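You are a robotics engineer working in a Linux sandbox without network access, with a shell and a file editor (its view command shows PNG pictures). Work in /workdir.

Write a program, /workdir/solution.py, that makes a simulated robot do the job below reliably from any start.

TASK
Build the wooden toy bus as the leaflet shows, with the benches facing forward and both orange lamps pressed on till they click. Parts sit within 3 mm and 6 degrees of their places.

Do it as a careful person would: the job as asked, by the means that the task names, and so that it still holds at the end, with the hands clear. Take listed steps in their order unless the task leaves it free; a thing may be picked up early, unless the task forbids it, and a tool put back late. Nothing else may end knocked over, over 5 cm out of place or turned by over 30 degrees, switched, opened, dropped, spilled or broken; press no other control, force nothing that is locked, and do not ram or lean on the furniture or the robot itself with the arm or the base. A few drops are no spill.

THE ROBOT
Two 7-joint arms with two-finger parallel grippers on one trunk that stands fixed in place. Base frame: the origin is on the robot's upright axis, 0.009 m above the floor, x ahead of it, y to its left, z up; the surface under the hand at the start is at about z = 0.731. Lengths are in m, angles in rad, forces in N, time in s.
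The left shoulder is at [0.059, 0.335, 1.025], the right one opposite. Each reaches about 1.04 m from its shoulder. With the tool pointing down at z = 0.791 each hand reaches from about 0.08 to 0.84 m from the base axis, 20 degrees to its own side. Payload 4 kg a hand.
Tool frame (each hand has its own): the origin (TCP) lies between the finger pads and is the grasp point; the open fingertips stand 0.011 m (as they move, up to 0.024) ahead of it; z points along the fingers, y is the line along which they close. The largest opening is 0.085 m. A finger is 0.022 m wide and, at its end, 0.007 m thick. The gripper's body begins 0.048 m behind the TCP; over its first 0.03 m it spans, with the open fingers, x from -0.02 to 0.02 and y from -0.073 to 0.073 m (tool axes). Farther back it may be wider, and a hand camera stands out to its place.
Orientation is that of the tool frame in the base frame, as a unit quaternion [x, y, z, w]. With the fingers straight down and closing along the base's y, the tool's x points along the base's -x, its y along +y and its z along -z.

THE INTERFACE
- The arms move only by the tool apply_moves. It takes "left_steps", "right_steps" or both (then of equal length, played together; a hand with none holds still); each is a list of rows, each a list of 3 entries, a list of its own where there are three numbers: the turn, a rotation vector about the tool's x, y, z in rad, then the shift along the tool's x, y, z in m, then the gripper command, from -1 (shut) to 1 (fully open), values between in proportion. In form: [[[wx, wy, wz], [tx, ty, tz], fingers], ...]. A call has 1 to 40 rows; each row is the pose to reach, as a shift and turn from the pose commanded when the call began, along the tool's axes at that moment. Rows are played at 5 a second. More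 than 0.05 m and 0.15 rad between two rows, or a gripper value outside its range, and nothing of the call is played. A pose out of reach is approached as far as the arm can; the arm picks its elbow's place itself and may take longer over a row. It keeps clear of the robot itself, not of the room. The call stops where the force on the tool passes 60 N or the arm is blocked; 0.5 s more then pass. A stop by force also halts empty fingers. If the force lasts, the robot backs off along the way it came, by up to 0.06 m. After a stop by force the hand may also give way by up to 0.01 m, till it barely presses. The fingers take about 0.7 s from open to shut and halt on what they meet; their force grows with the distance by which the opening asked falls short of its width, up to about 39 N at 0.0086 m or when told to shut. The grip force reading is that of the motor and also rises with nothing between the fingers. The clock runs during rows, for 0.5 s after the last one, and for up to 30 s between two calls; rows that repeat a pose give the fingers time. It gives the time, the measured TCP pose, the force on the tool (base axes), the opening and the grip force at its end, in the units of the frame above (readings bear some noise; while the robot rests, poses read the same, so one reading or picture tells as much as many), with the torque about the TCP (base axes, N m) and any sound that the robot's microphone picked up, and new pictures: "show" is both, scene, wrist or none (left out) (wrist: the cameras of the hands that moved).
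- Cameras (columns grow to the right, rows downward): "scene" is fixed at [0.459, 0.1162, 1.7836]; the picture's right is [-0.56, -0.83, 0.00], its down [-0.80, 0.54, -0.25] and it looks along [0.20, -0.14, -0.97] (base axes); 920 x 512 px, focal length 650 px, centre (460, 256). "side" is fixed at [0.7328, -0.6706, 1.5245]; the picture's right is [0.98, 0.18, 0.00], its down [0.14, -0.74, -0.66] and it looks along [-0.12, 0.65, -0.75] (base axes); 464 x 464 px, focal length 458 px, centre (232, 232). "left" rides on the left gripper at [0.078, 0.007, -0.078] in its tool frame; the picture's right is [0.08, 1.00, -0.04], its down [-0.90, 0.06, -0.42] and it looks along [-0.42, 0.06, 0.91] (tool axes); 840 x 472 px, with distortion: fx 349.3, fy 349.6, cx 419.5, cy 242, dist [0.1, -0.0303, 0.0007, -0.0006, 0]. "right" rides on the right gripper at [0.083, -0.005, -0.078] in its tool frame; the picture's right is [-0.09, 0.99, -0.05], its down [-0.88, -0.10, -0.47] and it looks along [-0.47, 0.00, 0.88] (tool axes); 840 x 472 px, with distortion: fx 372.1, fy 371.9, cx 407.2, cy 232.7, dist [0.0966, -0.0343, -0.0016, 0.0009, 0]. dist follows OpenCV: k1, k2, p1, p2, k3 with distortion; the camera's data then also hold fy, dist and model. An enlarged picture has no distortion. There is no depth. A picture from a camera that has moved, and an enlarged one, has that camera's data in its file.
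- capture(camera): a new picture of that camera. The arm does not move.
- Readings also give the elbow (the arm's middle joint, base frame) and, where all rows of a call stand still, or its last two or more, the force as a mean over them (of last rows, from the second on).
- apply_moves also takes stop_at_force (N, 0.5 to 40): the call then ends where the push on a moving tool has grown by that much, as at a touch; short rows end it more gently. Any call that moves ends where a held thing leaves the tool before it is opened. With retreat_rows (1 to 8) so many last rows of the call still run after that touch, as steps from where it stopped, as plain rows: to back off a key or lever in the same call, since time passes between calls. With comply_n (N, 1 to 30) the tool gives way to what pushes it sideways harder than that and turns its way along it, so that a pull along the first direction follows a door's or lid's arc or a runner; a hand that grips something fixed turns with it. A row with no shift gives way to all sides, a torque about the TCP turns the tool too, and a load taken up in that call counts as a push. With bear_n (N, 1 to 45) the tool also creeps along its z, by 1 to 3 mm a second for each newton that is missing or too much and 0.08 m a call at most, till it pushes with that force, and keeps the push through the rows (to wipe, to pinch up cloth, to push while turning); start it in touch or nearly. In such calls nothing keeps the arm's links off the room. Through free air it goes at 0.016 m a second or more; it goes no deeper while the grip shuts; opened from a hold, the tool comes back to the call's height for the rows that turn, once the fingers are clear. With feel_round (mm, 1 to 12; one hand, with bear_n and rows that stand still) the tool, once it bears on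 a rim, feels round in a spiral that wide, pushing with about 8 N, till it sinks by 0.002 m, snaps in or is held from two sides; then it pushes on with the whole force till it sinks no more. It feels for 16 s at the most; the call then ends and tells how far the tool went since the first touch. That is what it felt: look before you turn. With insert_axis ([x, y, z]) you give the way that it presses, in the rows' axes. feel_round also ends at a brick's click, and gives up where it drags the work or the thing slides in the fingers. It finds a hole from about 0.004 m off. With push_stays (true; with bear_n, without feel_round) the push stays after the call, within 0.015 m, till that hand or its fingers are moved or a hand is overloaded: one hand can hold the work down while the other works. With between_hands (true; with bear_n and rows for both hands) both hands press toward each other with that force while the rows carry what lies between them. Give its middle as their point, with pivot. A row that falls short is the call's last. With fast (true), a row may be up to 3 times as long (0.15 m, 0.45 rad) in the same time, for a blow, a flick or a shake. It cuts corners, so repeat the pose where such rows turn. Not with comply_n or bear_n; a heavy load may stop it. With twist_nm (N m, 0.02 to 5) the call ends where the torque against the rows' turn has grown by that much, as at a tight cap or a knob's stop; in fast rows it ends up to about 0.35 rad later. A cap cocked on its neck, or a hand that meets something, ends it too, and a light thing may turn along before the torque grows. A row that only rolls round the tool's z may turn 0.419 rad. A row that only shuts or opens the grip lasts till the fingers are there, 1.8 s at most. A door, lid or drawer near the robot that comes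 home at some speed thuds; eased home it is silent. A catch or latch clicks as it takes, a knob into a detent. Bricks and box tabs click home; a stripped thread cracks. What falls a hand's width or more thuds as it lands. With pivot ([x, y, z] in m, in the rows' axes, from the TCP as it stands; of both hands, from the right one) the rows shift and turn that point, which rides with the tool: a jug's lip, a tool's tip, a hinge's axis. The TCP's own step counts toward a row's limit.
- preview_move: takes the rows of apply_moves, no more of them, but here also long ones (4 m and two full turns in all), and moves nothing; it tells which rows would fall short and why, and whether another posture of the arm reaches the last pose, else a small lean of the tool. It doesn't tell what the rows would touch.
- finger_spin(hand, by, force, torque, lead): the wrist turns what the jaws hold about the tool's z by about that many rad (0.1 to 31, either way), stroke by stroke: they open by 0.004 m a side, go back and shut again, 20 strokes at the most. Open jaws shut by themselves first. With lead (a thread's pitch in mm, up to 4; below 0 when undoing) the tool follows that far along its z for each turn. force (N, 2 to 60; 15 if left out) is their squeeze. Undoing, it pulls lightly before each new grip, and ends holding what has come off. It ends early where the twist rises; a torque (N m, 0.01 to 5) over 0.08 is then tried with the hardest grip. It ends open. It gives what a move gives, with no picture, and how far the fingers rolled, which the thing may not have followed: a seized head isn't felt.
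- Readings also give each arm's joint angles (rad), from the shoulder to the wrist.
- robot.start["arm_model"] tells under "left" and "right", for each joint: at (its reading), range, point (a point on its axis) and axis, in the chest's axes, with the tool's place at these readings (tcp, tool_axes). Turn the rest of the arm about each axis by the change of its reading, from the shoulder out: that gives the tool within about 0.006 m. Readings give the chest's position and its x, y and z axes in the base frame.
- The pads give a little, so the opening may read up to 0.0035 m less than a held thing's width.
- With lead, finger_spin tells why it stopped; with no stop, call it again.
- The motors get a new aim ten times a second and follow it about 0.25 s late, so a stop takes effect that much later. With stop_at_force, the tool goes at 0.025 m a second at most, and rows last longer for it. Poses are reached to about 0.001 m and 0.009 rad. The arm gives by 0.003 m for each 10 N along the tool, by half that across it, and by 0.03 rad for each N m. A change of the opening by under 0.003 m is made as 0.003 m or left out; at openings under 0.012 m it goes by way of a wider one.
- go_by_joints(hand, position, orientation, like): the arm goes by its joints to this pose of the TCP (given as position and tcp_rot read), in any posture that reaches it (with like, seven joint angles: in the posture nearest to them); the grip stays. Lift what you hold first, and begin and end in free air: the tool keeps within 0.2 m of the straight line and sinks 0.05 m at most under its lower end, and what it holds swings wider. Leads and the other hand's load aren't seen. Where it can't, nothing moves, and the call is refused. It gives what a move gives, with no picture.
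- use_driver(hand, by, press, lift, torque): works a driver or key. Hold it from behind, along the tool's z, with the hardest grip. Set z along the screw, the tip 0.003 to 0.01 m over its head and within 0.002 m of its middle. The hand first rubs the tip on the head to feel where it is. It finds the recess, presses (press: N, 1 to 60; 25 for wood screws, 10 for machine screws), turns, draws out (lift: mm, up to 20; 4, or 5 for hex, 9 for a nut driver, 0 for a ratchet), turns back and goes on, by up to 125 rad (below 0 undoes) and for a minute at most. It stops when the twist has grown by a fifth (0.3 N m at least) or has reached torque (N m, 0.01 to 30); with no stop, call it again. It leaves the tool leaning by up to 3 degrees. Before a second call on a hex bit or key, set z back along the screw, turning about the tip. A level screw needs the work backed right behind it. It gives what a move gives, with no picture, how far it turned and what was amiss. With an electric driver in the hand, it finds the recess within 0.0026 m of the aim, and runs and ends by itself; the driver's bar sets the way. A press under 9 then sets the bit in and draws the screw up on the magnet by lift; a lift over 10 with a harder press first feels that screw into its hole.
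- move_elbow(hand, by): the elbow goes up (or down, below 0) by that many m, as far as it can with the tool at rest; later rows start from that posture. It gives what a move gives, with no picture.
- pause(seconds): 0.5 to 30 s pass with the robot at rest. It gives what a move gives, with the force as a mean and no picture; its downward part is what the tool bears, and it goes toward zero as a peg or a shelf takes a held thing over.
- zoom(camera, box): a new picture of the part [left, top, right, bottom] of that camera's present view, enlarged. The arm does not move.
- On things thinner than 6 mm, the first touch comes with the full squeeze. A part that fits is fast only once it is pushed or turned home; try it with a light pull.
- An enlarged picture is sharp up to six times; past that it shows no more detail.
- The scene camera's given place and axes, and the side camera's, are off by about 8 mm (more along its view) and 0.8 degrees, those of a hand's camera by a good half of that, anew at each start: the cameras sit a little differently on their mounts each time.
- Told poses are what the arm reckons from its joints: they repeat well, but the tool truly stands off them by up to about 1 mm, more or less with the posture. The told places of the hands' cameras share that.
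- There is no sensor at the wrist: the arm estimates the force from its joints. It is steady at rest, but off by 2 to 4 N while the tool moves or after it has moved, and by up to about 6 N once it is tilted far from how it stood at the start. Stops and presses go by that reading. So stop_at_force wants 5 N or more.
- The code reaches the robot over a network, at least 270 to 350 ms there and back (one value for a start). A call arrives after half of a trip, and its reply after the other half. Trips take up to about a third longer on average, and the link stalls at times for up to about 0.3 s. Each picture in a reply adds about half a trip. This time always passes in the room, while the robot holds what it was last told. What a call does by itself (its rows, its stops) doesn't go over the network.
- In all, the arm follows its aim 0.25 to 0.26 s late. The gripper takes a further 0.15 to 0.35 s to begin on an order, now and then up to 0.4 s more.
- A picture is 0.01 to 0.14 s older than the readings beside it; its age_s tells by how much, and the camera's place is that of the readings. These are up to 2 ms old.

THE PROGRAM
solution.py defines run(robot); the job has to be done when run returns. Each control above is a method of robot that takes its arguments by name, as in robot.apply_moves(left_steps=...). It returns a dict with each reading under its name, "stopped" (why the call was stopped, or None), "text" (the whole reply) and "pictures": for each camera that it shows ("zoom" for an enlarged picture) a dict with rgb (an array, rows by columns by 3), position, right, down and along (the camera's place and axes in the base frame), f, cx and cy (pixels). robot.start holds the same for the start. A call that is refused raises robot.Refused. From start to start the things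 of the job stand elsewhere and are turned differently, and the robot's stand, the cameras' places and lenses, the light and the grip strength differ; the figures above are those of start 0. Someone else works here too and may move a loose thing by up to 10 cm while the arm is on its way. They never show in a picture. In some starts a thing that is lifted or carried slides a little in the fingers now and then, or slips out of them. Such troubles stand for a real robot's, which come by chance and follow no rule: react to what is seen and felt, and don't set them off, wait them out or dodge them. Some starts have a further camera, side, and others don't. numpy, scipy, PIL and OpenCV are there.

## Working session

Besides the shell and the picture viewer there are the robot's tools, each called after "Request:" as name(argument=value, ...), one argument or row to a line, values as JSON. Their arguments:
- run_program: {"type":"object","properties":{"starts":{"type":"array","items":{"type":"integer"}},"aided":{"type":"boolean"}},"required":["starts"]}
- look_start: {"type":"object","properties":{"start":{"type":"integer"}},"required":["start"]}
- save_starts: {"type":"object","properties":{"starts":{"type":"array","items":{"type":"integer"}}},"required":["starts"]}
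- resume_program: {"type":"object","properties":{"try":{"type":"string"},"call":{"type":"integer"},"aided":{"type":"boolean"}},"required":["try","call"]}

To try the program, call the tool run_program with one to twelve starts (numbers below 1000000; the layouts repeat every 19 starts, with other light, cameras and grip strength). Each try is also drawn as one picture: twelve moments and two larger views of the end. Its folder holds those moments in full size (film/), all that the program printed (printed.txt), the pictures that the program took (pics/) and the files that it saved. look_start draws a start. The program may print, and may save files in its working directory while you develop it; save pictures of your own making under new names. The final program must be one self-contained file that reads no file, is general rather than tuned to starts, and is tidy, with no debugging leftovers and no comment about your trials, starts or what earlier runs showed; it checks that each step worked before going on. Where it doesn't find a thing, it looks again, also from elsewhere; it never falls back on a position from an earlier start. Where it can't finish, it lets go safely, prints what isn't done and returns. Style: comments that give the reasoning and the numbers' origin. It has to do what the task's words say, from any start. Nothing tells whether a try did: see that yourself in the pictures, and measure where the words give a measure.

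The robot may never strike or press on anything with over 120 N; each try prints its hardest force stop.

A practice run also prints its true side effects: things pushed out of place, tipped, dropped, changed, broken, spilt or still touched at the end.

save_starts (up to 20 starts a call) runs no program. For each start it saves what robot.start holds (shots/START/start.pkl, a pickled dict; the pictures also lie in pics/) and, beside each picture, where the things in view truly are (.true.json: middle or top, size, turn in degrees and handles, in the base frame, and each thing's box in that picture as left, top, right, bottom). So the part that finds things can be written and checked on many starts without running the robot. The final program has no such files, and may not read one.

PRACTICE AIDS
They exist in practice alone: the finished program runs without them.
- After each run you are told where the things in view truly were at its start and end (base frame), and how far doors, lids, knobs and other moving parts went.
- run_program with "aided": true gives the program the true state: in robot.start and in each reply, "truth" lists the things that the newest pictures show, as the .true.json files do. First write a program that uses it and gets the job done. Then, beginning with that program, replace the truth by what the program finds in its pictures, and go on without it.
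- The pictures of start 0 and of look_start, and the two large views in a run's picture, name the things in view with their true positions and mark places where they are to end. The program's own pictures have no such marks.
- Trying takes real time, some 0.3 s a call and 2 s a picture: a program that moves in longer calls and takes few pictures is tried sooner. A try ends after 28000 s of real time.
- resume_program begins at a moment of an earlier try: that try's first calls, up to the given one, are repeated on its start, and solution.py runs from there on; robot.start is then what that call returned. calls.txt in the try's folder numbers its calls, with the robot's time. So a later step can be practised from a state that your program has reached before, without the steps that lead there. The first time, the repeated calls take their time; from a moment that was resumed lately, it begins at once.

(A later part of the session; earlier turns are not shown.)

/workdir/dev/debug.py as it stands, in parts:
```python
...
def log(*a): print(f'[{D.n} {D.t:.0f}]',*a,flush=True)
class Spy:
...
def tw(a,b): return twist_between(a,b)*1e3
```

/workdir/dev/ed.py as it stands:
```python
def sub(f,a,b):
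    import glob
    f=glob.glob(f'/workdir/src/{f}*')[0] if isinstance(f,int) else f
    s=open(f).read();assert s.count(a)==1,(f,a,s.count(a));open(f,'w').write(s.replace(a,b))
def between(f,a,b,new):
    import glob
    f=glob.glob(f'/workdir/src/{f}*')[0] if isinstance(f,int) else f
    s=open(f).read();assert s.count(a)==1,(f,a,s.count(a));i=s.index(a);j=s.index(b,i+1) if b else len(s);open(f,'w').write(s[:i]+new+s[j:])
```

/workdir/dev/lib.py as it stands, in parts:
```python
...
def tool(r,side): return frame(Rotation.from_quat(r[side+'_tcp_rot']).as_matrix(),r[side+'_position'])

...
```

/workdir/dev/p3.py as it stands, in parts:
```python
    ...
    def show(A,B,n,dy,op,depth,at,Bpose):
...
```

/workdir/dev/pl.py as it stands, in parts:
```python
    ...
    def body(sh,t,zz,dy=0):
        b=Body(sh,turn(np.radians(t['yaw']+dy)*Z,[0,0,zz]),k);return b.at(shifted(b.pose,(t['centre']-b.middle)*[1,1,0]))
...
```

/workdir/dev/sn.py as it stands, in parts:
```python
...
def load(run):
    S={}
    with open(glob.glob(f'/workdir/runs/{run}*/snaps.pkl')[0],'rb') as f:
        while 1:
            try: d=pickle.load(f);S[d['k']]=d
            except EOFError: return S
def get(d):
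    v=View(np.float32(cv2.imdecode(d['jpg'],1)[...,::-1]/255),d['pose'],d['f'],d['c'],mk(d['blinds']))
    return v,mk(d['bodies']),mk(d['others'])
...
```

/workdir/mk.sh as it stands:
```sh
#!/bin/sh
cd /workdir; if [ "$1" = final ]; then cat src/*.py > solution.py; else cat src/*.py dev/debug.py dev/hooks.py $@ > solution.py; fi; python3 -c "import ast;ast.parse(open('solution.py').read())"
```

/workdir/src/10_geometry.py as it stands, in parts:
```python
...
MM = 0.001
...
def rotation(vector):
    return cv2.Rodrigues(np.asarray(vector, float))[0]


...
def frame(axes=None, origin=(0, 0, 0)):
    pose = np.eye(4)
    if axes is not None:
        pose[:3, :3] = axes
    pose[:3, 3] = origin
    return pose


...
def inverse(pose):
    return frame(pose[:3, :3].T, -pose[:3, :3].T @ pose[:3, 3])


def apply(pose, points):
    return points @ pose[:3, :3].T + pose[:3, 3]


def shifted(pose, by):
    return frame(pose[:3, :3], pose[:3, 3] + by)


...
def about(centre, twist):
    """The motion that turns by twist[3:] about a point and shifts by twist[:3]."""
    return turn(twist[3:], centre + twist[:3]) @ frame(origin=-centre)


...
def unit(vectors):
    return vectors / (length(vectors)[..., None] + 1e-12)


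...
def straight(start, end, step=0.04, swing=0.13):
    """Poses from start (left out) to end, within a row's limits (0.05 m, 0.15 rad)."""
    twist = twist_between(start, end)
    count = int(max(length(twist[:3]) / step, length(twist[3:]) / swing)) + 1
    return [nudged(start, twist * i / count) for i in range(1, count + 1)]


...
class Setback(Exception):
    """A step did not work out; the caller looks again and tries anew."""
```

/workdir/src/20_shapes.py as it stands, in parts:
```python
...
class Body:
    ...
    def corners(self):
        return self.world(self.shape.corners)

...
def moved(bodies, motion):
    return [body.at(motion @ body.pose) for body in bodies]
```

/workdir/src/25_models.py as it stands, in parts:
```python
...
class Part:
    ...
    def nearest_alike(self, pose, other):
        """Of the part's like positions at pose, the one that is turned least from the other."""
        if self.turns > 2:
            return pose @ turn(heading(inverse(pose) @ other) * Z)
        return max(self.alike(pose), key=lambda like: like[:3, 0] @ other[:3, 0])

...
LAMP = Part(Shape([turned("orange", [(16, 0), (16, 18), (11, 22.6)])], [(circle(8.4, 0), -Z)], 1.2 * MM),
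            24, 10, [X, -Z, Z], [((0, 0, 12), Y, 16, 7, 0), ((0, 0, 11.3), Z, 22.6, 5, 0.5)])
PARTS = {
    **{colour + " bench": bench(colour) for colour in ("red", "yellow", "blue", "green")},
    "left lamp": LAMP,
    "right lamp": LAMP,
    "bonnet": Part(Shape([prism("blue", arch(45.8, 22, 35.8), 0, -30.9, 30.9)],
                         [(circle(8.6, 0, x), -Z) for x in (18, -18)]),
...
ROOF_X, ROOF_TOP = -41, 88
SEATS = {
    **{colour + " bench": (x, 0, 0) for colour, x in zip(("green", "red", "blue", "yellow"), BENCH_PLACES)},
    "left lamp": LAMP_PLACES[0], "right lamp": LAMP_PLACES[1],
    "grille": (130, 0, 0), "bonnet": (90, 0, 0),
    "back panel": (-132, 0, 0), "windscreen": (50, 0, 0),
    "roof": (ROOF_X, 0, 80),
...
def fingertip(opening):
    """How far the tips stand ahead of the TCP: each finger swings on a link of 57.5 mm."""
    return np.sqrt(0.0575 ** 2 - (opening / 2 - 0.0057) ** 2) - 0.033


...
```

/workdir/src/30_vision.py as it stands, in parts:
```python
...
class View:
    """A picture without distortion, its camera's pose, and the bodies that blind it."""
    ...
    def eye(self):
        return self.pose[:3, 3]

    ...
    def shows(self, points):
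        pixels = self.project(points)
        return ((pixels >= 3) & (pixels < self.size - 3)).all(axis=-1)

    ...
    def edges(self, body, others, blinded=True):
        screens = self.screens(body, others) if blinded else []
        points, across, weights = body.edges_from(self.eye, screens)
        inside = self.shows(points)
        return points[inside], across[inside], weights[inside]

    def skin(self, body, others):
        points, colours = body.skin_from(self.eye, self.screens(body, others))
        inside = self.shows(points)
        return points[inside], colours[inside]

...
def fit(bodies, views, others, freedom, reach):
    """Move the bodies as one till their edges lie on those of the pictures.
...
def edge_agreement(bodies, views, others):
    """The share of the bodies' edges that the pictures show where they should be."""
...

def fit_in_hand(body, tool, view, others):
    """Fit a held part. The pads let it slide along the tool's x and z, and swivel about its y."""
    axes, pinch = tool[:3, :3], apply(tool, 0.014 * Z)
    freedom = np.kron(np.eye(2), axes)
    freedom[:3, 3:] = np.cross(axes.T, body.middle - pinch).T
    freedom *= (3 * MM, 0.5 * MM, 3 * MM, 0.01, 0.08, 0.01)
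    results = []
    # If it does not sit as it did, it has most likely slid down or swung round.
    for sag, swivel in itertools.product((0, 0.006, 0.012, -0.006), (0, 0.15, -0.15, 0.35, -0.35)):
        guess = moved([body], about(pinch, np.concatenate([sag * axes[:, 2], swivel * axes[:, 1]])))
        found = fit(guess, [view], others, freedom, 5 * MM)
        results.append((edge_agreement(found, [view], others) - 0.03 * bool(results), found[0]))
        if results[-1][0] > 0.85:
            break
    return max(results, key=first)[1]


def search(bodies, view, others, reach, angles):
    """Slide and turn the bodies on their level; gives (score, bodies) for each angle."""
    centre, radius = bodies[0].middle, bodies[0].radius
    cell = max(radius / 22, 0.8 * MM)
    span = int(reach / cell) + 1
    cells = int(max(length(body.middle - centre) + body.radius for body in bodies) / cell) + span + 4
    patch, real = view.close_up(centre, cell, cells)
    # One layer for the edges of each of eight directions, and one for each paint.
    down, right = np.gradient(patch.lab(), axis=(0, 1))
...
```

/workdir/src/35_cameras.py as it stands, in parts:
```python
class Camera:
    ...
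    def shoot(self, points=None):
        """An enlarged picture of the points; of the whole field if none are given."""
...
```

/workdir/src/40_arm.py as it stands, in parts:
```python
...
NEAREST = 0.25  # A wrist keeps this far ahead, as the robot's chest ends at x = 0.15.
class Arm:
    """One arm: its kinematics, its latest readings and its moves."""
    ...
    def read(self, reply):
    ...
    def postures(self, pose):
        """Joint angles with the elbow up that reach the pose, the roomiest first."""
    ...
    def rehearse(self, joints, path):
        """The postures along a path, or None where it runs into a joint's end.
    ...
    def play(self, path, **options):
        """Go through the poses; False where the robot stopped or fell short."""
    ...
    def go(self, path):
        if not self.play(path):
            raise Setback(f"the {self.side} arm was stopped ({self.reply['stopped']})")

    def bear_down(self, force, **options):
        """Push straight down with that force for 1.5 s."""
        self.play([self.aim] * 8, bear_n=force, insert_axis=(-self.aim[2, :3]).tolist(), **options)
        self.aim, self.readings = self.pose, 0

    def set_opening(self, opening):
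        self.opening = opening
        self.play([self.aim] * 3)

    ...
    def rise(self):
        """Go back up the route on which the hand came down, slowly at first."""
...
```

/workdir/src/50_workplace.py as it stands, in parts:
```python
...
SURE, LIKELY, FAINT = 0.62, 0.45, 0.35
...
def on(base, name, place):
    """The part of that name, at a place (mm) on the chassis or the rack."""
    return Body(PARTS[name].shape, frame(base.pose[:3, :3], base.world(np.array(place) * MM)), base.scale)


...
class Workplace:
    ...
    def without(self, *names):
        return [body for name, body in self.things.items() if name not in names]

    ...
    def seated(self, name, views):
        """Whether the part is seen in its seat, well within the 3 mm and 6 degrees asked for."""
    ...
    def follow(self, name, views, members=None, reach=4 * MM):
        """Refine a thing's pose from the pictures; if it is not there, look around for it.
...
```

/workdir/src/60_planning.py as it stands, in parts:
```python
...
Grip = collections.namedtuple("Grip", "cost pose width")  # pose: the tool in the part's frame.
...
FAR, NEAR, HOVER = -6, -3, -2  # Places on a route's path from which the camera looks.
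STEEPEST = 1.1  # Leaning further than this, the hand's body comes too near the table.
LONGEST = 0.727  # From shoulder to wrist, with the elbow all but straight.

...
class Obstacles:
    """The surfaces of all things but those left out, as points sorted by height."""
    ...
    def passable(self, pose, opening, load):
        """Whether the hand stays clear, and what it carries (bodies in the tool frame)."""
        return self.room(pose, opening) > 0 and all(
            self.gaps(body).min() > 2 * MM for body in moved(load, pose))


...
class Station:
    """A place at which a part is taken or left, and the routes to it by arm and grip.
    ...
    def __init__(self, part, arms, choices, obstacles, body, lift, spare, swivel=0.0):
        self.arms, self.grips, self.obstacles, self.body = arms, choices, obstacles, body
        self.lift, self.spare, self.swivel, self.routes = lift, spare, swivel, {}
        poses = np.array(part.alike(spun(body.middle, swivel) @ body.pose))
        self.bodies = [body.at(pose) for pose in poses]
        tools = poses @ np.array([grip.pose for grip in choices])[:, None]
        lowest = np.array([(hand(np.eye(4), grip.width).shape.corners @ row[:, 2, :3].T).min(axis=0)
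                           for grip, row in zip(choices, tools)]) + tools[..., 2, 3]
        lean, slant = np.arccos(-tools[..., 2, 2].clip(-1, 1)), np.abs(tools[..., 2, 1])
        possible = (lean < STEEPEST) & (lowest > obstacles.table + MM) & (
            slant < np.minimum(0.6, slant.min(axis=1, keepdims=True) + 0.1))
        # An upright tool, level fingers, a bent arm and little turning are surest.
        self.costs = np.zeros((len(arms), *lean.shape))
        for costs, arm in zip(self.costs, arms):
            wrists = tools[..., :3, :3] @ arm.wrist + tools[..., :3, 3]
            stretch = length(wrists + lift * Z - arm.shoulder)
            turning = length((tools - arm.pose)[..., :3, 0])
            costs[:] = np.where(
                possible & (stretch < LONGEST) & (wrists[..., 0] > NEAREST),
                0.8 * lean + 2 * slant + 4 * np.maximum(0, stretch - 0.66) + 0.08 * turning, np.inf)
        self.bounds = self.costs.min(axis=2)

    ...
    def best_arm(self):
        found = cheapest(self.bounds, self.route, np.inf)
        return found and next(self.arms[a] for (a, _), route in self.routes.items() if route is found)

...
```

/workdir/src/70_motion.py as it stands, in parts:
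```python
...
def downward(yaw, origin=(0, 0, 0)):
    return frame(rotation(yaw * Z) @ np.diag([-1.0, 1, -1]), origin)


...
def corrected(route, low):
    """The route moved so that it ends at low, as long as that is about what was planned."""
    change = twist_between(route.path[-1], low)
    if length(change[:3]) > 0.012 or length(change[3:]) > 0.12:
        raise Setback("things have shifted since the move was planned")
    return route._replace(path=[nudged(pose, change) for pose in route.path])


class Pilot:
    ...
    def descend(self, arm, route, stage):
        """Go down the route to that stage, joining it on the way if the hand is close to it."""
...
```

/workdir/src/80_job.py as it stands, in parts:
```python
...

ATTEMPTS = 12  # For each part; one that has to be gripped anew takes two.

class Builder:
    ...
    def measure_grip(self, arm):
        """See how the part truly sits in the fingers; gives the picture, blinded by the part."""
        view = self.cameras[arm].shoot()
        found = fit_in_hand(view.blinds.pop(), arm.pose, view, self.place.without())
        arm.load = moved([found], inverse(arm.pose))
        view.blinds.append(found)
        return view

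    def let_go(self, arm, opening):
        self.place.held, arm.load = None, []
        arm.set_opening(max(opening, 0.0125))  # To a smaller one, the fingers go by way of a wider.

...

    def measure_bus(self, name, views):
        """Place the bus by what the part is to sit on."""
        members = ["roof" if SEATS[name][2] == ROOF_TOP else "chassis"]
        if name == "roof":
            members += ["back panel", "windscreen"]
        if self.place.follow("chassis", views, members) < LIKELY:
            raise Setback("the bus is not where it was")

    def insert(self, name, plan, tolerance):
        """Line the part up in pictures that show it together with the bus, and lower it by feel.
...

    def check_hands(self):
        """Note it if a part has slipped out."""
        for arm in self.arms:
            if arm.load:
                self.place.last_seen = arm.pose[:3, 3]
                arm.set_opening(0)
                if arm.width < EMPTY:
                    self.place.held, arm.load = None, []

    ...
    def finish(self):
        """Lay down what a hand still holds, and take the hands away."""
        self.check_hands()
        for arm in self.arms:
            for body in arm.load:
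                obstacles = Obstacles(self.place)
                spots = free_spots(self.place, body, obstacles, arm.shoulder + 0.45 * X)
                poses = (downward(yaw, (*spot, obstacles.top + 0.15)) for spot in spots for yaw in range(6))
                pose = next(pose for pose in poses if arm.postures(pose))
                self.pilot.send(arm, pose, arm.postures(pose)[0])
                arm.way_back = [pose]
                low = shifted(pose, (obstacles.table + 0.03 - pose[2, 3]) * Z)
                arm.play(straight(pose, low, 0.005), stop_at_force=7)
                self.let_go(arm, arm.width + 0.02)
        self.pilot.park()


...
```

View /workdir/start0/pics/000_scene.png

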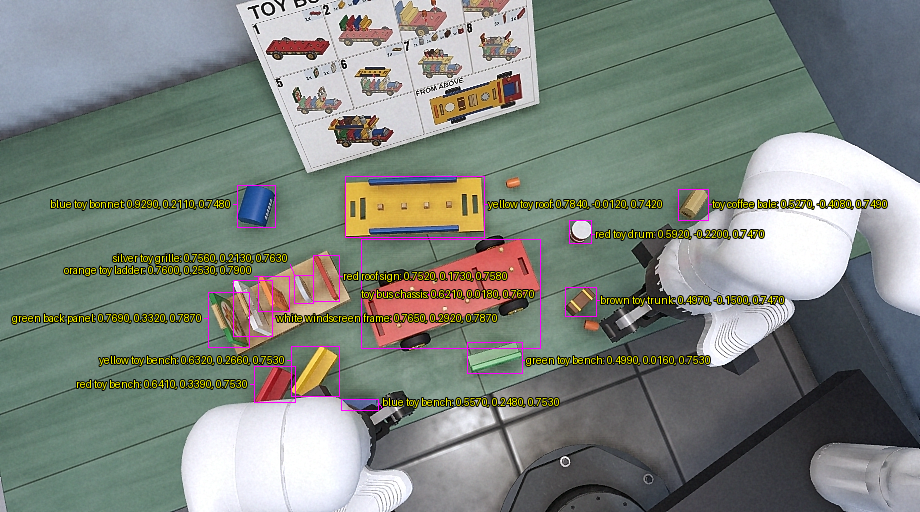

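```bash
cd /workdir && cut -c1-260 runs/011_start202/log.txt | sed -n 38,120p; python3 dev/sn.py 011_start205 2 86w 36w 38w 47w
```

```text
[74 218]  grip [-0.4  0.1  1.8 -2.5 -4.6 -3.1] 0.81 #20
[74 218]  follow chassis [ 0.8 -0.3 -0.2  0.8 -0.1 -0.1] 0.74 #21
[76 221]  grip [ 1.1 -0.1 -0.2  0.4 19.2  1.2] 0.78 #22
[76 221]  follow chassis [-0.1 -0.1  0.  -0.1 -0.1  0. ] 0.83 #23
[77 225]   guarded True [-0.7 -0.3  1.2  0.1  3.4 -0.1] [-1.9, -1.4, 4.1]
[81 230]  follow chassis [-0.2  0.6 -0.3  0.6 -0.  -0.2] 0.71 #24
[81 230]  seated True [ -0.1  -0.6   1.  -21.2   4.6  -3.4] 0.67/0.67 #25
[81 230] MOUNTED blue bench wall 277 cpu 54
[81 230] plan yellow bench right 0.1 w9 o25 lean 0/0  3s
[85 252]  confirm 0.90/0.90 #26
[85 252] plan yellow bench right 0.1 w9 o25 lean 0/0  0s
[87 256]  near [-0.1 -0.1  0.1 -0.1 -0.1  0.4] 0.88 #27
[88 260]   guarded True [ 0.1 -0.5 -0.7  2.8  1.3  0.9] [-0.7, -0.5, 1.2]
[90 264]  picked width 8.7 8.7
[93 280]  grip [ 0.2  0.1 -0.  -1.4 22.8 -1.1] 0.84 #28
[93 280]  follow chassis [ 0.3 -0.   0.  -0.   0.  -0. ] 0.75 #29
[95 283]  grip [ 1.7 -0.9  6.8  1.8  4.9 -2.6] 0.76 #30
[95 283]  follow chassis [-0.1 -0.   0.3 -0.2 -0.1 -0.1] 0.81 #31
[96 287]   > apply_moves {'stop_at_force': 8} stopped in row 8 (right hand): the force on the tool changed by as much as was asked; the commanded pose now lies on the row's line, as far along as the tool got
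[96 287]   guarded False [ 0.2  1.1 10.5 -3.9 -0.7  4. ] [-0.3, -1.1, 0.2]
[97 290]   bear 8 True [-0.5 -0.6 -9.8  4.7  5.5  0. ] [-2.7, -1.2, 6.7]
[101 295]  follow chassis [ 0.6  1.6 -0.2  0.6 -0.2  0.3] 0.73 #32
[101 295]  seated True [  0.   -0.4   0.9 -14.8   1.5  -2. ] 0.73/0.73 #33
[101 295] MOUNTED yellow bench wall 351 cpu 60
[101 295] plan left lamp right 2.7 w15 o23 lean 30/60  1s
[105 314]  confirm 0.80/0.80 #34
[105 314] plan left lamp right 2.6 w15 o23 lean 30/60  1s
[107 318]  near [-0.1  0.  -0.1  0.  -0.  -1.9] 0.84 #35
[108 322]   guarded True [ 0.4 -0.2  0.1  0.8 -1.3  3.8] [0.5, -2.0, 0.8]
[110 326]  picked width 15.7 15.5
[113 335]  grip [ -0.7   0.    1.5  -0.2 -14.6   0.1] 0.74 #36
[113 335]  follow chassis [-0.7 -1.1  0.4 -1.1  0.3 -0.7] 0.71 #37
[115 338]  grip [-0.8 -0.2  0.8  0.8  2.1  0. ] 0.82 #38
[115 338]  follow chassis [ 0.1  0.2  0.1 -2.2  0.3  0.4] 0.67 #39
[116 342]   > apply_moves {'stop_at_force': 8} stopped in row 9 (right hand): the force on the tool changed by as much as was asked; the commanded pose now lies on the row's line, as far along as the tool got
[116 342]   guarded False [-0.1 -0.6  9.9  5.2 -0.9  1. ] [-0.2, 0.0, 2.1]
[117 345]   bear 8 True [ 0.4  1.  -0.1 -1.8 -4.2  2.5] [-1.2, -0.4, 7.2]
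[118 351]   > apply_moves {'bear_n': 10, 'feel_round': 3} the right tool went since the first touch: [-0.0026, 0.0041, -0.0109] / stopped in row 8 (right hand): it sank and bears again, or is held from two sides; the commanded pose is now the measured one
[118 351]   bear 10 False [ -2.4   4.1 -10.8  10.9 -14.9 -17.2] [-0.2, -0.9, 3.2]
[119 353]   bear 25 True [ 0.6  2.7 -0.9 21.9 -8.2  7.3] [-5.2, 0.1, 24.3]
[123 360]  follow chassis [ 1.7  9.4  0.1  0.1 -0.3  1.5] 0.67 #40
[123 360]  seated False [ 0.9 -0.1  0.3  0.4  2.4  0.4] LOST #41
[125 363]  follow chassis [ 0.7  0.9 -0.2 -1.1 -0.5 -1.8] 0.56 #42
[125 363]  seated False [ 0.9 -0.3  0.1  0.7  0.8  0. ] LOST #43
Looking again: the left lamp does not sit in its place.
[132 371]  follow chassis [ 0.4  0.7  0.1 -2.7  1.5 -0.1] 0.75 #44
[132 371]  follow rack [-0.3 -0.1  0.4 -0.3  0.5 -2.2] 0.76 #45
[132 371] find left lamp 0.00 4s  #46
[134 384] find left lamp 0.00 8s  #47
[136 394] find left lamp 0.00 11s  #48
[138 409] find left lamp 0.00 11s  #49
[141 430] find left lamp 0.00 7s  #50
[144 446] find left lamp 0.00 8s  #51
[147 463] find left lamp 0.00 8s  #52
[150 479] find left lamp 0.00 7s  #53
[153 494] find left lamp 0.00 9s  #54
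[155 505] find left lamp 0.00 8s  #55
[157 516] find left lamp 0.00 5s  #56
[159 523] find left lamp 0.00 5s  #57
[159 523] survey done 223s
Looking again: the left lamp is nowhere to be seen.
[165 532]  follow chassis [-0.  -0.  -0.1 -1.6  1.  -0.2] 0.75 #58
[165 532]  follow rack [-0.1 -0.   0.4 -0.1  0.4  0.3] 0.75 #59
[165 532] find roof 0.89 1s [ 736.  -189.1  750.1] #60
[165 532] find left lamp 0.00 4s  #61
[167 544] find left lamp 0.00 7s  #62
[169 553] find left lamp 0.00 6s  #63
[171 563] find left lamp 0.00 8s  #64
[174 581] find left lamp 0.00 6s  #65
[177 596] find left lamp 0.00 8s  #66
[180 612] find left lamp 0.00 6s  #67
[183 626] find left lamp 0.00 4s  #68
[186 638] find left lamp 0.00 5s  #69
[188 646] find left lamp 0.00 4s  #70
[190 653] find left lamp 0.00 3s  #71
[192 660] find left lamp 0.00 3s  #72
[192 660] survey done 182s
Looking again: the left lamp is nowhere to be seen.
[198 667]  follow chassis [ 0.1 -0.  -0.1 -1.1  0.7 -0.2] 0.75 #73
[198 667]  follow rack [0.  0.  0.3 0.  0.3 0.8] 0.76 #74
[198 667] find left lamp 0.00 2s  #75
[200 676] find left lamp 0.00 4s  #76
[202 682] find left lamp 0.00 5s  #77
```

View /tmp/o.png

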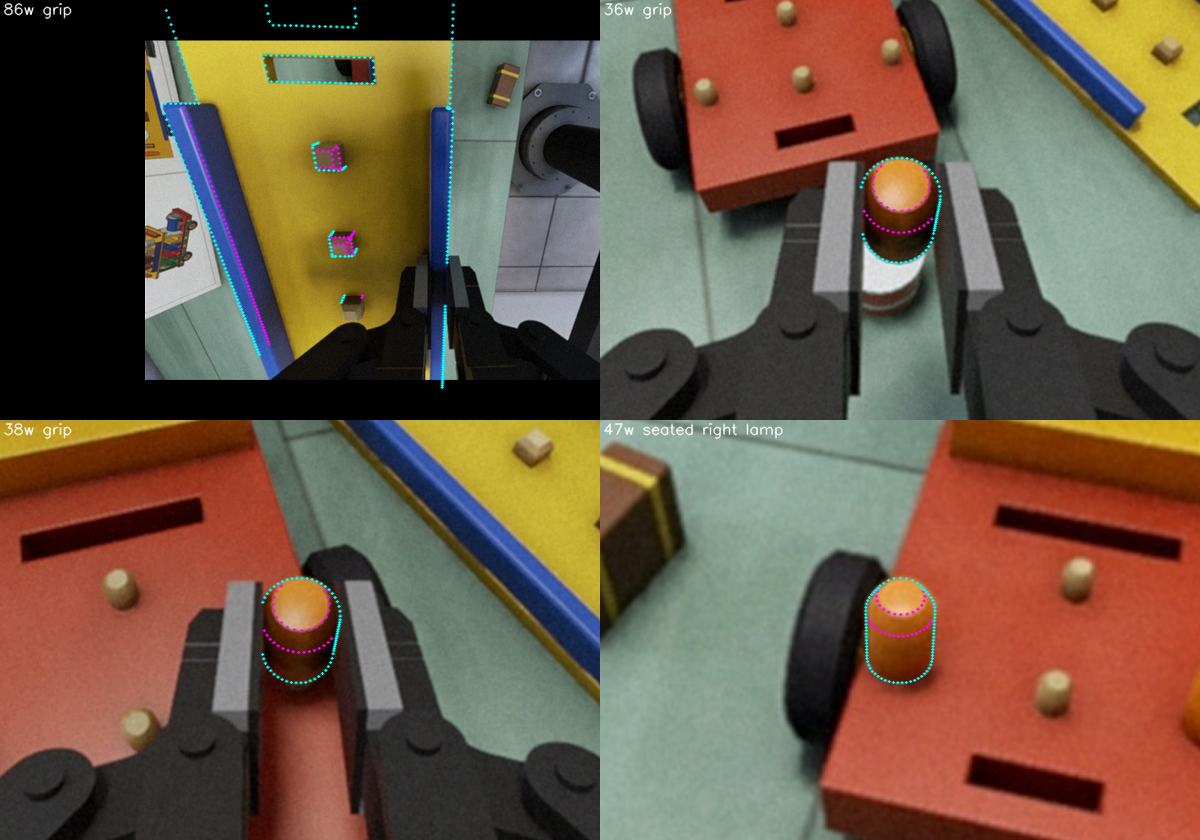

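```bash
cd /workdir && sed -n 140,148p runs/011_start205/calls.txt | cut -c1-200; cat > dev/p6.py <<'EOF'

def run(robot):
    r=Spy(robot)
    arm=Arm(r,'right');arm.opening=0
    p0=arm.pose
    log(arm.pose[:3,3]*1e3,arm.reply['right_ft_force'])
    for f in (8,14,18,22,26,30,35,40,45):
        try: arm.bear_down(f,comply_n=2)
        except r.Refused: return
        log(f,tw(p0,arm.pose))
        if arm.clicked: break
    arm.play([shifted(arm.aim,.01*Z)]*3);log(tw(p0,arm.pose),arm.reply['right_ft_force'])
EOF
./mk.sh dev/p6.py
```

```text
140 391.6 s zoom
141 393.8 s apply_moves
142 396.2 s apply_moves
143 398.2 s apply_moves
144 400.7 s apply_moves
145 403.1 s apply_moves
146 405.5 s apply_moves
147 407.6 s apply_moves
148 418.9 s go_by_joints
```

Request:
resume_program(
  try="011_start205",
  call=143,
)

```text
start 205: the program ran to its end; ended at 410 s after 5 calls; force stops 0; side effects: chiva lamp0 is still touched; picture: runs/012_start205/film.png
truly, at the start (base frame, m): toy bus chassis middle [0.569, -0.092, 0.785], turned -89.0 degrees; green toy bench middle [0.47, -0.376, 0.77], turned 35.0 degrees; red toy bench middle [0.457, 0.035, 0.77], turned -33.0 degrees; blue toy bench middle [0.587, 0.196, 0.77], turned 158.0 degrees; yellow toy bench middle [0.612, 0.368, 0.77], turned -107.0 degrees; blue toy bonnet middle [0.475, 0.288, 0.765], turned 31.0 degrees; green back panel middle [0.711, 0.262, 0.806], turned -174.0 degrees; white windscreen frame middle [0.715, 0.221, 0.806], turned -174.0 degrees; orange toy ladder middle [0.72, 0.18, 0.809], turned -174.0 degrees; silver toy grille middle [0.724, 0.139, 0.78], turned -174.0 degrees; red roof sign middle [0.729, 0.099, 0.776], turned -174.0 degrees; yellow toy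 roof middle [0.726, -0.144, 0.759], turned -70.0 degrees; red toy drum middle [0.585, -0.265, 0.764], turned 166.0 degrees; brown toy trunk middle [0.436, -0.162, 0.764], turned 167.0 degrees; toy coffee bale middle [0.781, -0.441, 0.767], turned -65.0 degrees; silver toy churn middle [0.694, -0.335, 0.769], turned -50.0 degrees
truly, at the end (base frame, m): toy bus chassis middle [0.569, -0.096, 0.785], turned -89.0 degrees; green toy bench middle [0.567, 0.003, 0.813], turned -89.0 degrees; red toy bench middle [0.568, -0.036, 0.813], turned -89.0 degrees; blue toy bench middle [0.569, -0.074, 0.813], turned -89.0 degrees; yellow toy bench middle [0.57, -0.114, 0.813], turned -89.0 degrees; blue toy bonnet middle [0.475, 0.288, 0.765], turned 31.0 degrees; green back panel middle [0.711, 0.262, 0.806], turned -174.0 degrees; white windscreen frame middle [0.715, 0.221, 0.806], turned -174.0 degrees; orange toy ladder middle [0.72, 0.18, 0.809], turned -174.0 degrees; silver toy grille middle [0.724, 0.139, 0.78], turned -174.0 degrees; red roof sign middle [0.729, 0.099, 0.776], turned -174.0 degrees; yellow toy roof middle [0.726, -0.144, 0.759], turned -70.0 degrees; red toy drum middle [0.585, -0.265, 0.764], turned 166.0 degrees; brown toy trunk middle [0.436, -0.162, 0.764], turned 167.0 degrees; toy coffee bale middle [0.781, -0.441, 0.767], turned -65.0 degrees; silver toy churn middle [0.694, -0.335, 0.769], turned -50.0 degrees
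[0 0] [ 534.2 -197.6  845.4] [-1.6, 2.0, 0.4]
[1 401]   bear 8 True [ 1.  -0.2 -6.7  0.8  4.4  7.2] [-1.1, 1.5, 8.9]
[1 401] 8 [ 1.  -0.2 -6.7  0.8  4.4  7.2]
[2 403]   bear 14 True [ 0.   0.2 -0.2  0.4 -2.8 -0. ] [-1.8, 0.0, 14.1]
[2 403] 14 [ 1.   0.  -6.9  1.2  1.6  7.2]
[3 406]   bear 18 True [ 0.1  0.5 -0.1  2.  -4.  -0. ] [-1.8, 1.2, 17.6]
[3 406] 18 [ 1.1  0.5 -7.   3.2 -2.4  7.2]
[4 408]   > apply_moves {'bear_n': 22} heard: snap
[4 408]   bear 22 True [-0.5 -0.2 -0.9  2.4  3.2  2.8] [-2.4, 1.0, 22.7]
[4 408] 22 [ 0.6  0.3 -7.9  5.6  0.8 10. ]
[5 409] [-0.8 -0.8 -7.5  4.4  9.2 10. ] [1.2, 0.4, 6.3]
```

```bash
cd /workdir && cat > /tmp/a.py <<'EOF'
import sys;sys.path.insert(0,'/workdir/dev')
from sn import *
for run in ('011_start205','011_start202','010'):
    S=load(run);o=[]
    for k,d in S.items():
        if d['tag']=='follow chassis' and k<90:
            v,B,O=get(d);o.append((k,sum(len(v.edges(b,[*O,*B])[0]) for b in B)))
    print(run,o)
    for k,d in S.items():
        if d['tag']=='grip' and k<88:
            v,B,O=get(d);print(k,B[0].name,len(v.edges(B[0],O)[0]),end='; ')
EOF
timeout 300 python3 /tmp/a.py; python3 dev/sn.py 011_start202 2 28w 30w 36w 38w
```

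```text
011_start205 [(1, 1583), (5, 1282), (7, 897), (8, 1467), (13, 1224), (15, 969), (16, 1359), (21, 1093), (23, 977), (24, 1195), (29, 1056), (31, 966), (32, 1162), (37, 879), (39, 429), (43, 851), (45, 450), (46, 873), (52, 494), (54, 318), (55, 569), (61, 516), (63, 317), (64, 538), (70, 817), (72, 482), (73, 857), (79, 807), (81, 555), (82, 814), (87, 0), (88, 2499)]
4 green bench 181; 6 green bench 146; 12 red bench 183; 14 red bench 154; 20 blue bench 158; 22 blue bench 158; 28 yellow bench 158; 30 yellow bench 171; 36 left lamp 95; 38 left lamp 94; 42 left lamp 94; 44 left lamp 97; 51 grille 47; 53 grille 61; 60 bonnet 151; 62 bonnet 151; 69 back panel 163; 71 back panel 163; 78 windscreen 164; 80 windscreen 165; 86 roof 350; 011_start202 [(1, 1743), (5, 1305), (7, 891), (8, 1510), (13, 1271), (15, 841), (16, 1405), (21, 1109), (23, 1023), (24, 1183), (29, 971), (31, 957), (32, 1093), (37, 809), (39, 485), (40, 823), (42, 558), (44, 2270), (58, 2269), (73, 2269), (87, 2269)]
4 green bench 184; 6 green bench 183; 12 red bench 97; 14 red bench 97; 20 blue bench 145; 22 blue bench 150; 28 yellow bench 138; 30 yellow bench 158; 36 left lamp 83; 38 left lamp 80; 010 [(1, 1609), (7, 1258), (9, 596), (10, 1347), (13, 1232), (15, 878), (16, 1268), (19, 1089), (21, 1006), (22, 1112), (25, 956), (27, 925), (28, 979), (32, 2113), (39, 870), (41, 455), (42, 846), (44, 2181), (48, 837), (50, 392), (51, 791), (54, 683), (56, 419), (57, 728), (61, 448), (63, 333), (64, 423), (68, 672), (70, 400), (71, 607), (75, 636), (77, 526), (78, 2654)]
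```

View /tmp/o.png

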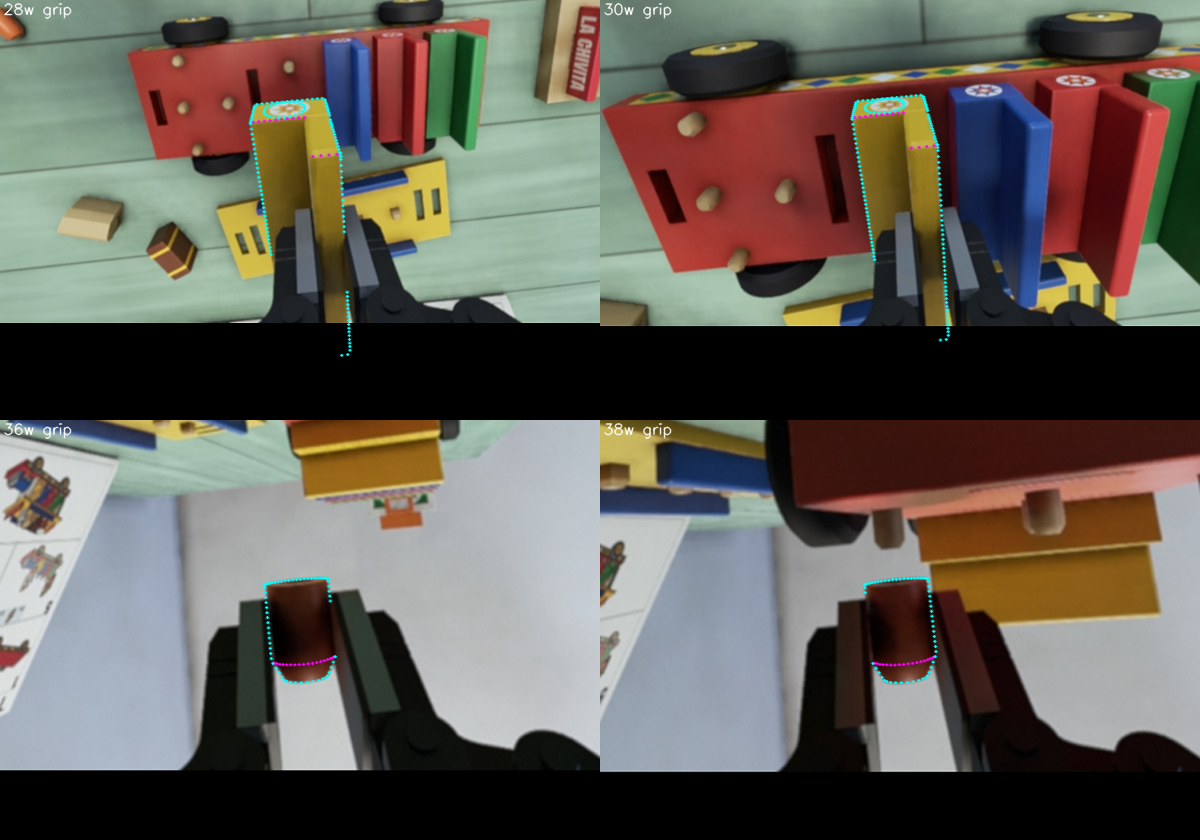

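```bash
cd /workdir
cat > /tmp/e.py <<'EOF'
exec(open('dev/ed.py').read())
between(30,'def fit_in_hand','def search(','''def fit_in_hand(body, tool, view, others):
    """Fit a held part. The pads let it slide along the tool's x and z, and swivel about its y."""
    axes, pinch = tool[:3, :3], apply(tool, 0.014 * Z)
    ways = np.kron(np.eye(2), axes)
    ways[:3, 3:] = np.cross(axes.T, body.middle - pinch).T
    # One camera judges distance to 2 mm at best, while the fingers take a part within 0.5 mm.
    # So a part is believed to sit as it was taken, unless another pose is clearly better.
    found = fit([body], [view], others, ways * (*[0.5 * MM] * 3, 0.01, 0.02, 0.01), 3 * MM)
    results = [(edge_agreement(found, [view], others) + 0.1, found[0])]
    for sag, swivel in itertools.product((0, 0.006, 0.012, -0.006), (0, 0.15, -0.15, 0.35, -0.35)):
        if max(results, key=first)[0] > 0.88:
            break
        guess = moved([body], about(pinch, np.concatenate([sag * axes[:, 2], swivel * axes[:, 1]])))
        found = fit(guess, [view], others, ways * (3 * MM, 0.5 * MM, 3 * MM, 0.01, 0.08, 0.01), 5 * MM)
        results.append((edge_agreement(found, [view], others), found[0]))
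    return max(results, key=first)[1]


''')
between(40,'    def bear_down','    def set_opening','''    def bear_down(self, force):
        """Push down with that force for 1.5 s, giving way sideways so that nothing jams."""
        self.play([self.aim] * 8, bear_n=force, insert_axis=(-self.aim[2, :3]).tolist(), comply_n=2)
        self.aim, self.readings = self.pose, 0

''')
sub(60,'''        # An upright tool, level fingers, a bent arm and little turning are surest.
''','''        # An upright tool, level fingers, a steep view, a bent arm and little turning are surest.
        flat = np.maximum(0, np.arccos(-tools[..., 2, :3] @ SIGHT) - 0.7)
''')
sub(60,'''                0.8 * lean + 2 * slant + 4 * np.maximum(0, stretch - 0.66) + 0.08 * turning, np.inf)''',
'''                0.8 * lean + 2 * slant + 2.5 * flat ** 2 + 4 * np.maximum(0, stretch - 0.66)
                + 0.08 * turning, np.inf)''')
sub(60,'''LONGEST = 0.727''','''SIGHT = unit(np.array([-0.08, 0, 0.1]))  # From a hand's camera to its fingertips.
LONGEST = 0.727''')
between(80,'    def measure_bus','    def check_hands','''    def look_past(self, arm, view, bodies):
        """A picture of the bodies from 0.14 m aside of the view, where most of them will show."""
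        start, obstacles, others = arm.aim, Obstacles(self.place), self.place.without()

        def hidden(offset):
            aside = View(view.rgb, shifted(view.pose, offset), view.focal, view.centre,
                         moved(view.blinds, frame(origin=offset)))
            return -aside.extent(bodies, others)

        for offset in sorted((rotation(i * np.pi / 6 * Z) @ (0.14 * X) for i in range(12)), key=hidden):
            rows = straight(start, shifted(start, offset))
            if (apply(rows[-1], arm.wrist)[0] > NEAREST and arm.rehearse(arm.joints, rows)
                    and all(obstacles.passable(pose, arm.width, arm.load) for pose in rows)):
                arm.go(rows)
                view = self.cameras[arm].shoot()
                arm.go(straight(arm.aim, start))
                break
        return view

    def measure_bus(self, name, arm, views, view):
        """Add the view to the views, and place the bus by what the part is to sit on."""
        place = self.place
        members = ["roof" if SEATS[name][2] == ROOF_TOP else "chassis"]
        if name == "roof":
            members += ["back panel", "windscreen"]
        bodies = [place.things[member] for member in members]
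        if view.extent(bodies, place.without()) < 200:  # From above, the roof hides all below it.
            if views:
                return
            view = self.look_past(arm, view, bodies)
        views.append(view)
        if place.follow("chassis", views, members) < LIKELY:
            raise Setback("the bus is not where it was")

    @staticmethod
    def feel_in(arm, low, depth):
        """Lower the hand to low; where the part lands on a rim, lift it and try a little aside.

        The chamfers catch a part from 1.5 mm off, and the camera errs most along its line of
        sight. Feeling round under load would drag the bus along, as its wheels roll freely.
        """
        ahead = unit(low[:3, :3] @ SIGHT * (1, 1, 0))
        above = shifted(low, (depth + 4 * MM) * Z)
        arm.play(straight(arm.aim, above, 4 * MM), stop_at_force=12)
        for along, across in PECKS:
            offset = MM * (along * ahead + across * np.cross(Z, ahead))
            start = shifted(above, offset)
            arm.play([start] * 2, stop_at_force=12)
            entered = shifted(start, -9 * MM * Z)
            arm.play(straight(start, entered, MM) + straight(entered, shifted(low, offset), 2 * MM),
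                     stop_at_force=8)
            gap = arm.pose[2, 3] - low[2, 3]
            if gap < depth - 3.5 * MM:
                break
            arm.go([shifted(arm.aim, 4 * MM * Z)])
        while 1.5 * MM < gap < depth - 2 * MM:
            arm.bear_down(9)
            gap, depth = arm.pose[2, 3] - low[2, 3], gap
        return gap

    def insert(self, name, plan, tolerance):
        """Line the part up in pictures that show it together with the bus, and lower it by feel.

        It is let go only if it has come within the tolerance of its seat.
        """
        place, part, arm, route = self.place, PARTS[name], plan.arm, plan.put
        views = []
        for stage in (FAR, HOVER):
            self.pilot.descend(arm, route, stage)
            self.measure_bus(name, arm, views, self.measure_grip(arm))
            seat = part.nearest_alike(place.seat(name).pose, route.body.pose)
            route = corrected(route, seat @ inverse(arm.load[0].pose))
        arm.way_back, arm.clicked = route.path[::-1], False
        if self.feel_in(arm, route.path[-1], part.depth * place.scale) > tolerance:
            raise Setback(f"the {name} did not go home")
        self.let_go(arm, route.opening)
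        place.things[name] = place.seat(name)
        arm.go(straight(arm.aim, route.path[HOVER], 0.008))
        return route

    def press(self, name):
        """Press a lamp with the shut fingertips, harder and harder until it clicks."""
        place, seat = self.place, self.place.seat(name)
        top = place.scale * LAMP.shape.corners[:, 2].max()
        tips = Grip(0, downward(0, (top + fingertip(0)) * Z), 0)
        station = Station(LAMP, self.arms, [tips], Obstacles(place, name), seat, 0.012, 0)
        arm = station.best_arm()
        if not arm:
            raise Setback(f"no hand reaches the {name}")
        self.pilot.descend(arm, station.route(self.arms.index(arm), 0)._replace(opening=0), HOVER)
        arm.clicked = False
        for force in (8, 18, 27, 36, 45, 45):  # Push fits take up to 45 N.
            arm.bear_down(force)
            if arm.clicked:
                break
        arm.rise()
        if not arm.clicked:
            raise Setback(f"the {name} did not click")

    def inspect(self, name, arm, route):
        """Make sure that the part sits in its place, from closer by if there is doubt."""
        views, pictures = [], []
        for stage in (FAR, NEAR):
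            arm.go(straight(arm.aim, route.path[stage], 0.03))
            pictures.append(self.cameras[arm].shoot())
            self.measure_bus(name, arm, views, pictures[-1])
            if self.place.seated(name, list({*views, *pictures})):
                return
        raise Setback(f"the {name} does not sit in its place")

''')
sub(80,'''ATTEMPTS = 12 ''','''PECKS = ((0, 0), (2, 0), (-2, 0), (0, 0), (0, 2), (0, -2), (4, 0), (-4, 0))  # In mm.
ATTEMPTS = 12 ''')
sub(30,'''    def skin(self, body, others):''','''    def extent(self, bodies, others):
        """How many of the bodies' edge points the picture shows."""
        return sum(len(self.edges(body, others)[0]) for body in bodies)

    def skin(self, body, others):''')
sub(80,'''                pose = next(pose for pose in poses if arm.postures(pose))
''','''                pose = next(filter(arm.postures, poses), None)
                if pose is None:
                    raise Setback("there is no room to lay a part down")
''')
EOF
python3 /tmp/e.py && ./mk.sh && cat dev/pl.py && (timeout 550 python3 dev/pl.py 0 1 2 3 4 5 6 7 8 > /tmp/p1.txt 2>&1 & timeout 550 python3 dev/pl.py 9 10 11 12 13 14 15 16 17 18 > /tmp/p2.txt 2>&1; wait; cut -c1-330 /tmp/p1.txt /tmp/p2.txt)
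```

```text
from lib import *
import time,types
def world(s,rng=None):
    T=truth(s);w=Workplace();k=w.scale=T['toy bus chassis']['size'][0]/.286;z=w.table=T['yellow toy roof']['foot_top_z'][0]
    def body(sh,t,zz,dy=0):
        b=Body(sh,turn(np.radians(t['yaw']+dy)*Z,[0,0,zz]),k);return b.at(shifted(b.pose,(t['centre']-b.middle)*[1,1,0]))
    c=w.things['chassis']=body(CHASSIS,T[TN['chassis']],z+k*DECK_HEIGHT)
    t=T[TN['ladder']];r=w.things['rack']=body(RACK,t,z,90)
    for n,p in RACK_PLACES.items(): w.things[n]=Body(PARTS[n].shape,frame(r.pose[:3,:3],r.world(np.array(p)*MM)),k)
    for n in PARTS:
        if n not in w.things and TN.get(n) in T:
            t=T[TN[n]];e=np.ptp(PARTS[n].shape.corners,axis=0);w.things[n]=body(PARTS[n].shape,t,z,(90 if (t['size'][0]>t['size'][1])!=(e[0]>e[1]) else 0)+(rng.uniform(0,360) if rng and n!='roof' else 0))
    x=min(b.middle[0] for b in w.things.values())-.05;w.outline=np.float32([[x,-.8],[1.1,-.8],[1.1,.8],[x,.8]])[:,None]
    g=np.random.default_rng(s)
    for n in('left lamp','right lamp'):
        while 1:
            b=LAMP.lying(X,z,k);b=b.at(turn(g.uniform(0,6.3)*Z,[g.uniform(x+.05,.85),g.uniform(-.55,0),0])@b.pose)
            if Obstacles(w).gaps(b).min()>.0099: break
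        w.things[n]=b
    rob=types.SimpleNamespace(start=pickle.load(open(f'shots/{s}/start.pkl','rb')))
    return w,[Arm(rob,'left'),Arm(rob,'right')]
if __name__=='__main__':
  for s in map(int,sys.argv[1:]):
    w,arms=world(s);c=w.things['chassis'];out=[];t0=time.time()
    for n,p in SEATS.items():
        seat=Body(PARTS[n].shape,frame(c.pose[:3,:3],c.world(np.array(p)*MM)),w.scale);t1=time.time()
        if n in w.things:
            try:
                P=plan_move(w,arms,n);o=f"{P.arm.side[0]}{P.cost:.1f} w{P.grip.width*1e3:.0f} {np.degrees(lean(P.pick.path[-1])):.0f}/{np.degrees(lean(P.put.path[-1])):.0f}"+('' if P.final else ' RELAY')
                if P.cost>.9 or not P.final or time.time()-t1>5: out.append(f'{n}: {o} {time.time()-t1:.0f}s')
            except Setback as e: out.append('FAIL '+str(e))
        w.things[n]=seat
    print(s,round(time.time()-t0),' | '.join(out),flush=True)
0 27 left lamp: r3.0 w15 30/60 1s | right lamp: r2.9 w15 30/60 0s | bonnet: l2.9 w43 45/45 1s | windscreen: l1.1 w8 0/0 1s | roof: l1.9 w47 15/15 RELAY 3s | ladder: l1.0 w8 8/8 2s | sign: l1.3 w8 0/0 1s
1 33 blue bench: l2.0 w9 45/45 RELAY 4s | left lamp: r2.9 w15 30/60 1s | right lamp: r4.0 w21 0/0 RELAY 2s | grille: r1.3 w44 30/30 1s | windscreen: l1.9 w8 15/15 2s | trunk: l1.5 w21 15/15 RELAY 2s | ladder: l0.9 w8 8/8 1s | sign: l2.5 w76 30/30 4s
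2 30 red bench: r0.9 w9 15/15 RELAY 2s | blue bench: l0.9 w9 8/8 2s | yellow bench: l0.9 w9 8/8 2s | left lamp: r4.2 w16 0/0 RELAY 6s | right lamp: r2.9 w16 30/60 1s | bonnet: l1.7 w45 30/30 2s
3 30 left lamp: r4.0 w15 0/0 RELAY 4s | right lamp: r3.4 w15 60/30 0s | windscreen: l1.1 w7 8/8 2s | sign: r1.6 w74 8/8 2s
4 36 left lamp: r3.6 w16 0/0 RELAY 2s | right lamp: r4.3 w23 15/0 RELAY 2s | grille: r1.0 w46 15/15 1s | bonnet: l1.1 w46 15/15 1s | windscreen: l1.6 w8 8/8 1s | roof: r0.9 w50 15/15 3s | trunk: l3.1 w22 15/15 RELAY 12s | sign: l2.8 w80 30/30 4s
5 35 yellow bench: l0.9 w8 15/15 3s | left lamp: r4.6 w15 0/0 RELAY 6s | right lamp: r3.9 w21 0/0 RELAY 4s | trunk: r1.2 w45 0/0 3s | sign: l1.4 w8 8/8 2s
6 29 green bench: r1.6 w8 45/45 3s | left lamp: r3.7 w15 60/30 1s | right lamp: r4.1 w21 0/0 RELAY 5s | windscreen: l1.4 w7 8/8 1s | ladder: l0.9 w7 8/8 1s
7 27 yellow bench: l1.6 w9 0/0 2s | left lamp: r3.2 w16 30/60 1s | right lamp: r5.2 w16 30/30 RELAY 2s | grille: l1.0 w46 15/15 1s | windscreen: l1.3 w8 8/8 1s | churn: r2.0 w30 45/45 6s | sign: l1.9 w80 8/8 2s
8 23 left lamp: r3.4 w16 30/60 1s | right lamp: r5.3 w22 37/8 RELAY 5s | bonnet: r1.5 w45 0/0 2s
9 24 left lamp: r3.0 w15 30/60 1s | right lamp: r4.4 w15 15/15 RELAY 2s | trunk: l1.0 w45 8/8 1s
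10 37 left lamp: r5.0 w21 22/7 RELAY 15s | right lamp: r3.9 w21 0/0 RELAY 2s
11 25 left lamp: r3.7 w21 0/0 RELAY 3s | right lamp: r3.2 w15 60/30 0s | bonnet: l1.3 w42 15/15 1s | trunk: l0.9 w44 0/0 1s
12 26 red bench: l1.7 w9 30/30 3s | left lamp: r4.1 w22 15/0 RELAY 4s | right lamp: r5.5 w15 30/60 1s | bonnet: l1.6 w44 15/15 1s | windscreen: l1.7 w8 8/8 2s
13 25 yellow bench: l1.1 w9 0/0 3s | left lamp: r4.1 w22 15/0 RELAY 4s | right lamp: r3.0 w16 30/60 1s | drum: r1.0 w32 15/15 0s
14 30 left lamp: r3.0 w15 30/60 1s | right lamp: r3.6 w21 0/0 RELAY 1s | trunk: r1.1 w21 15/15 RELAY 6s | sign: l1.4 w8 15/15 1s
15 25 left lamp: r3.0 w16 30/60 1s | right lamp: r3.7 w16 0/0 RELAY 2s | grille: l3.3 w8 60/60 3s | windscreen: l1.2 w8 0/0 1s | bale: r1.0 w42 15/15 1s | sign: l1.2 w8 15/15 1s
16 24 left lamp: r3.4 w15 60/30 1s | right lamp: r3.3 w15 60/30 0s | roof: r1.0 w7 8/8 3s
17 24 green bench: l2.8 w81 8/8 3s | blue bench: r1.0 w8 15/15 2s | left lamp: r3.8 w15 0/0 RELAY 2s | right lamp: l3.4 w15 60/30 0s | trunk: r0.9 w45 8/8 1s | sign: l1.3 w76 8/8 1s
18 20 left lamp: r3.2 w15 60/30 1s | right lamp: r3.3 w15 60/30 0s | windscreen: l1.1 w7 8/8 1s | ladder: l1.0 w7 8/8 1s | sign: l1.0 w7 8/8 1s
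```

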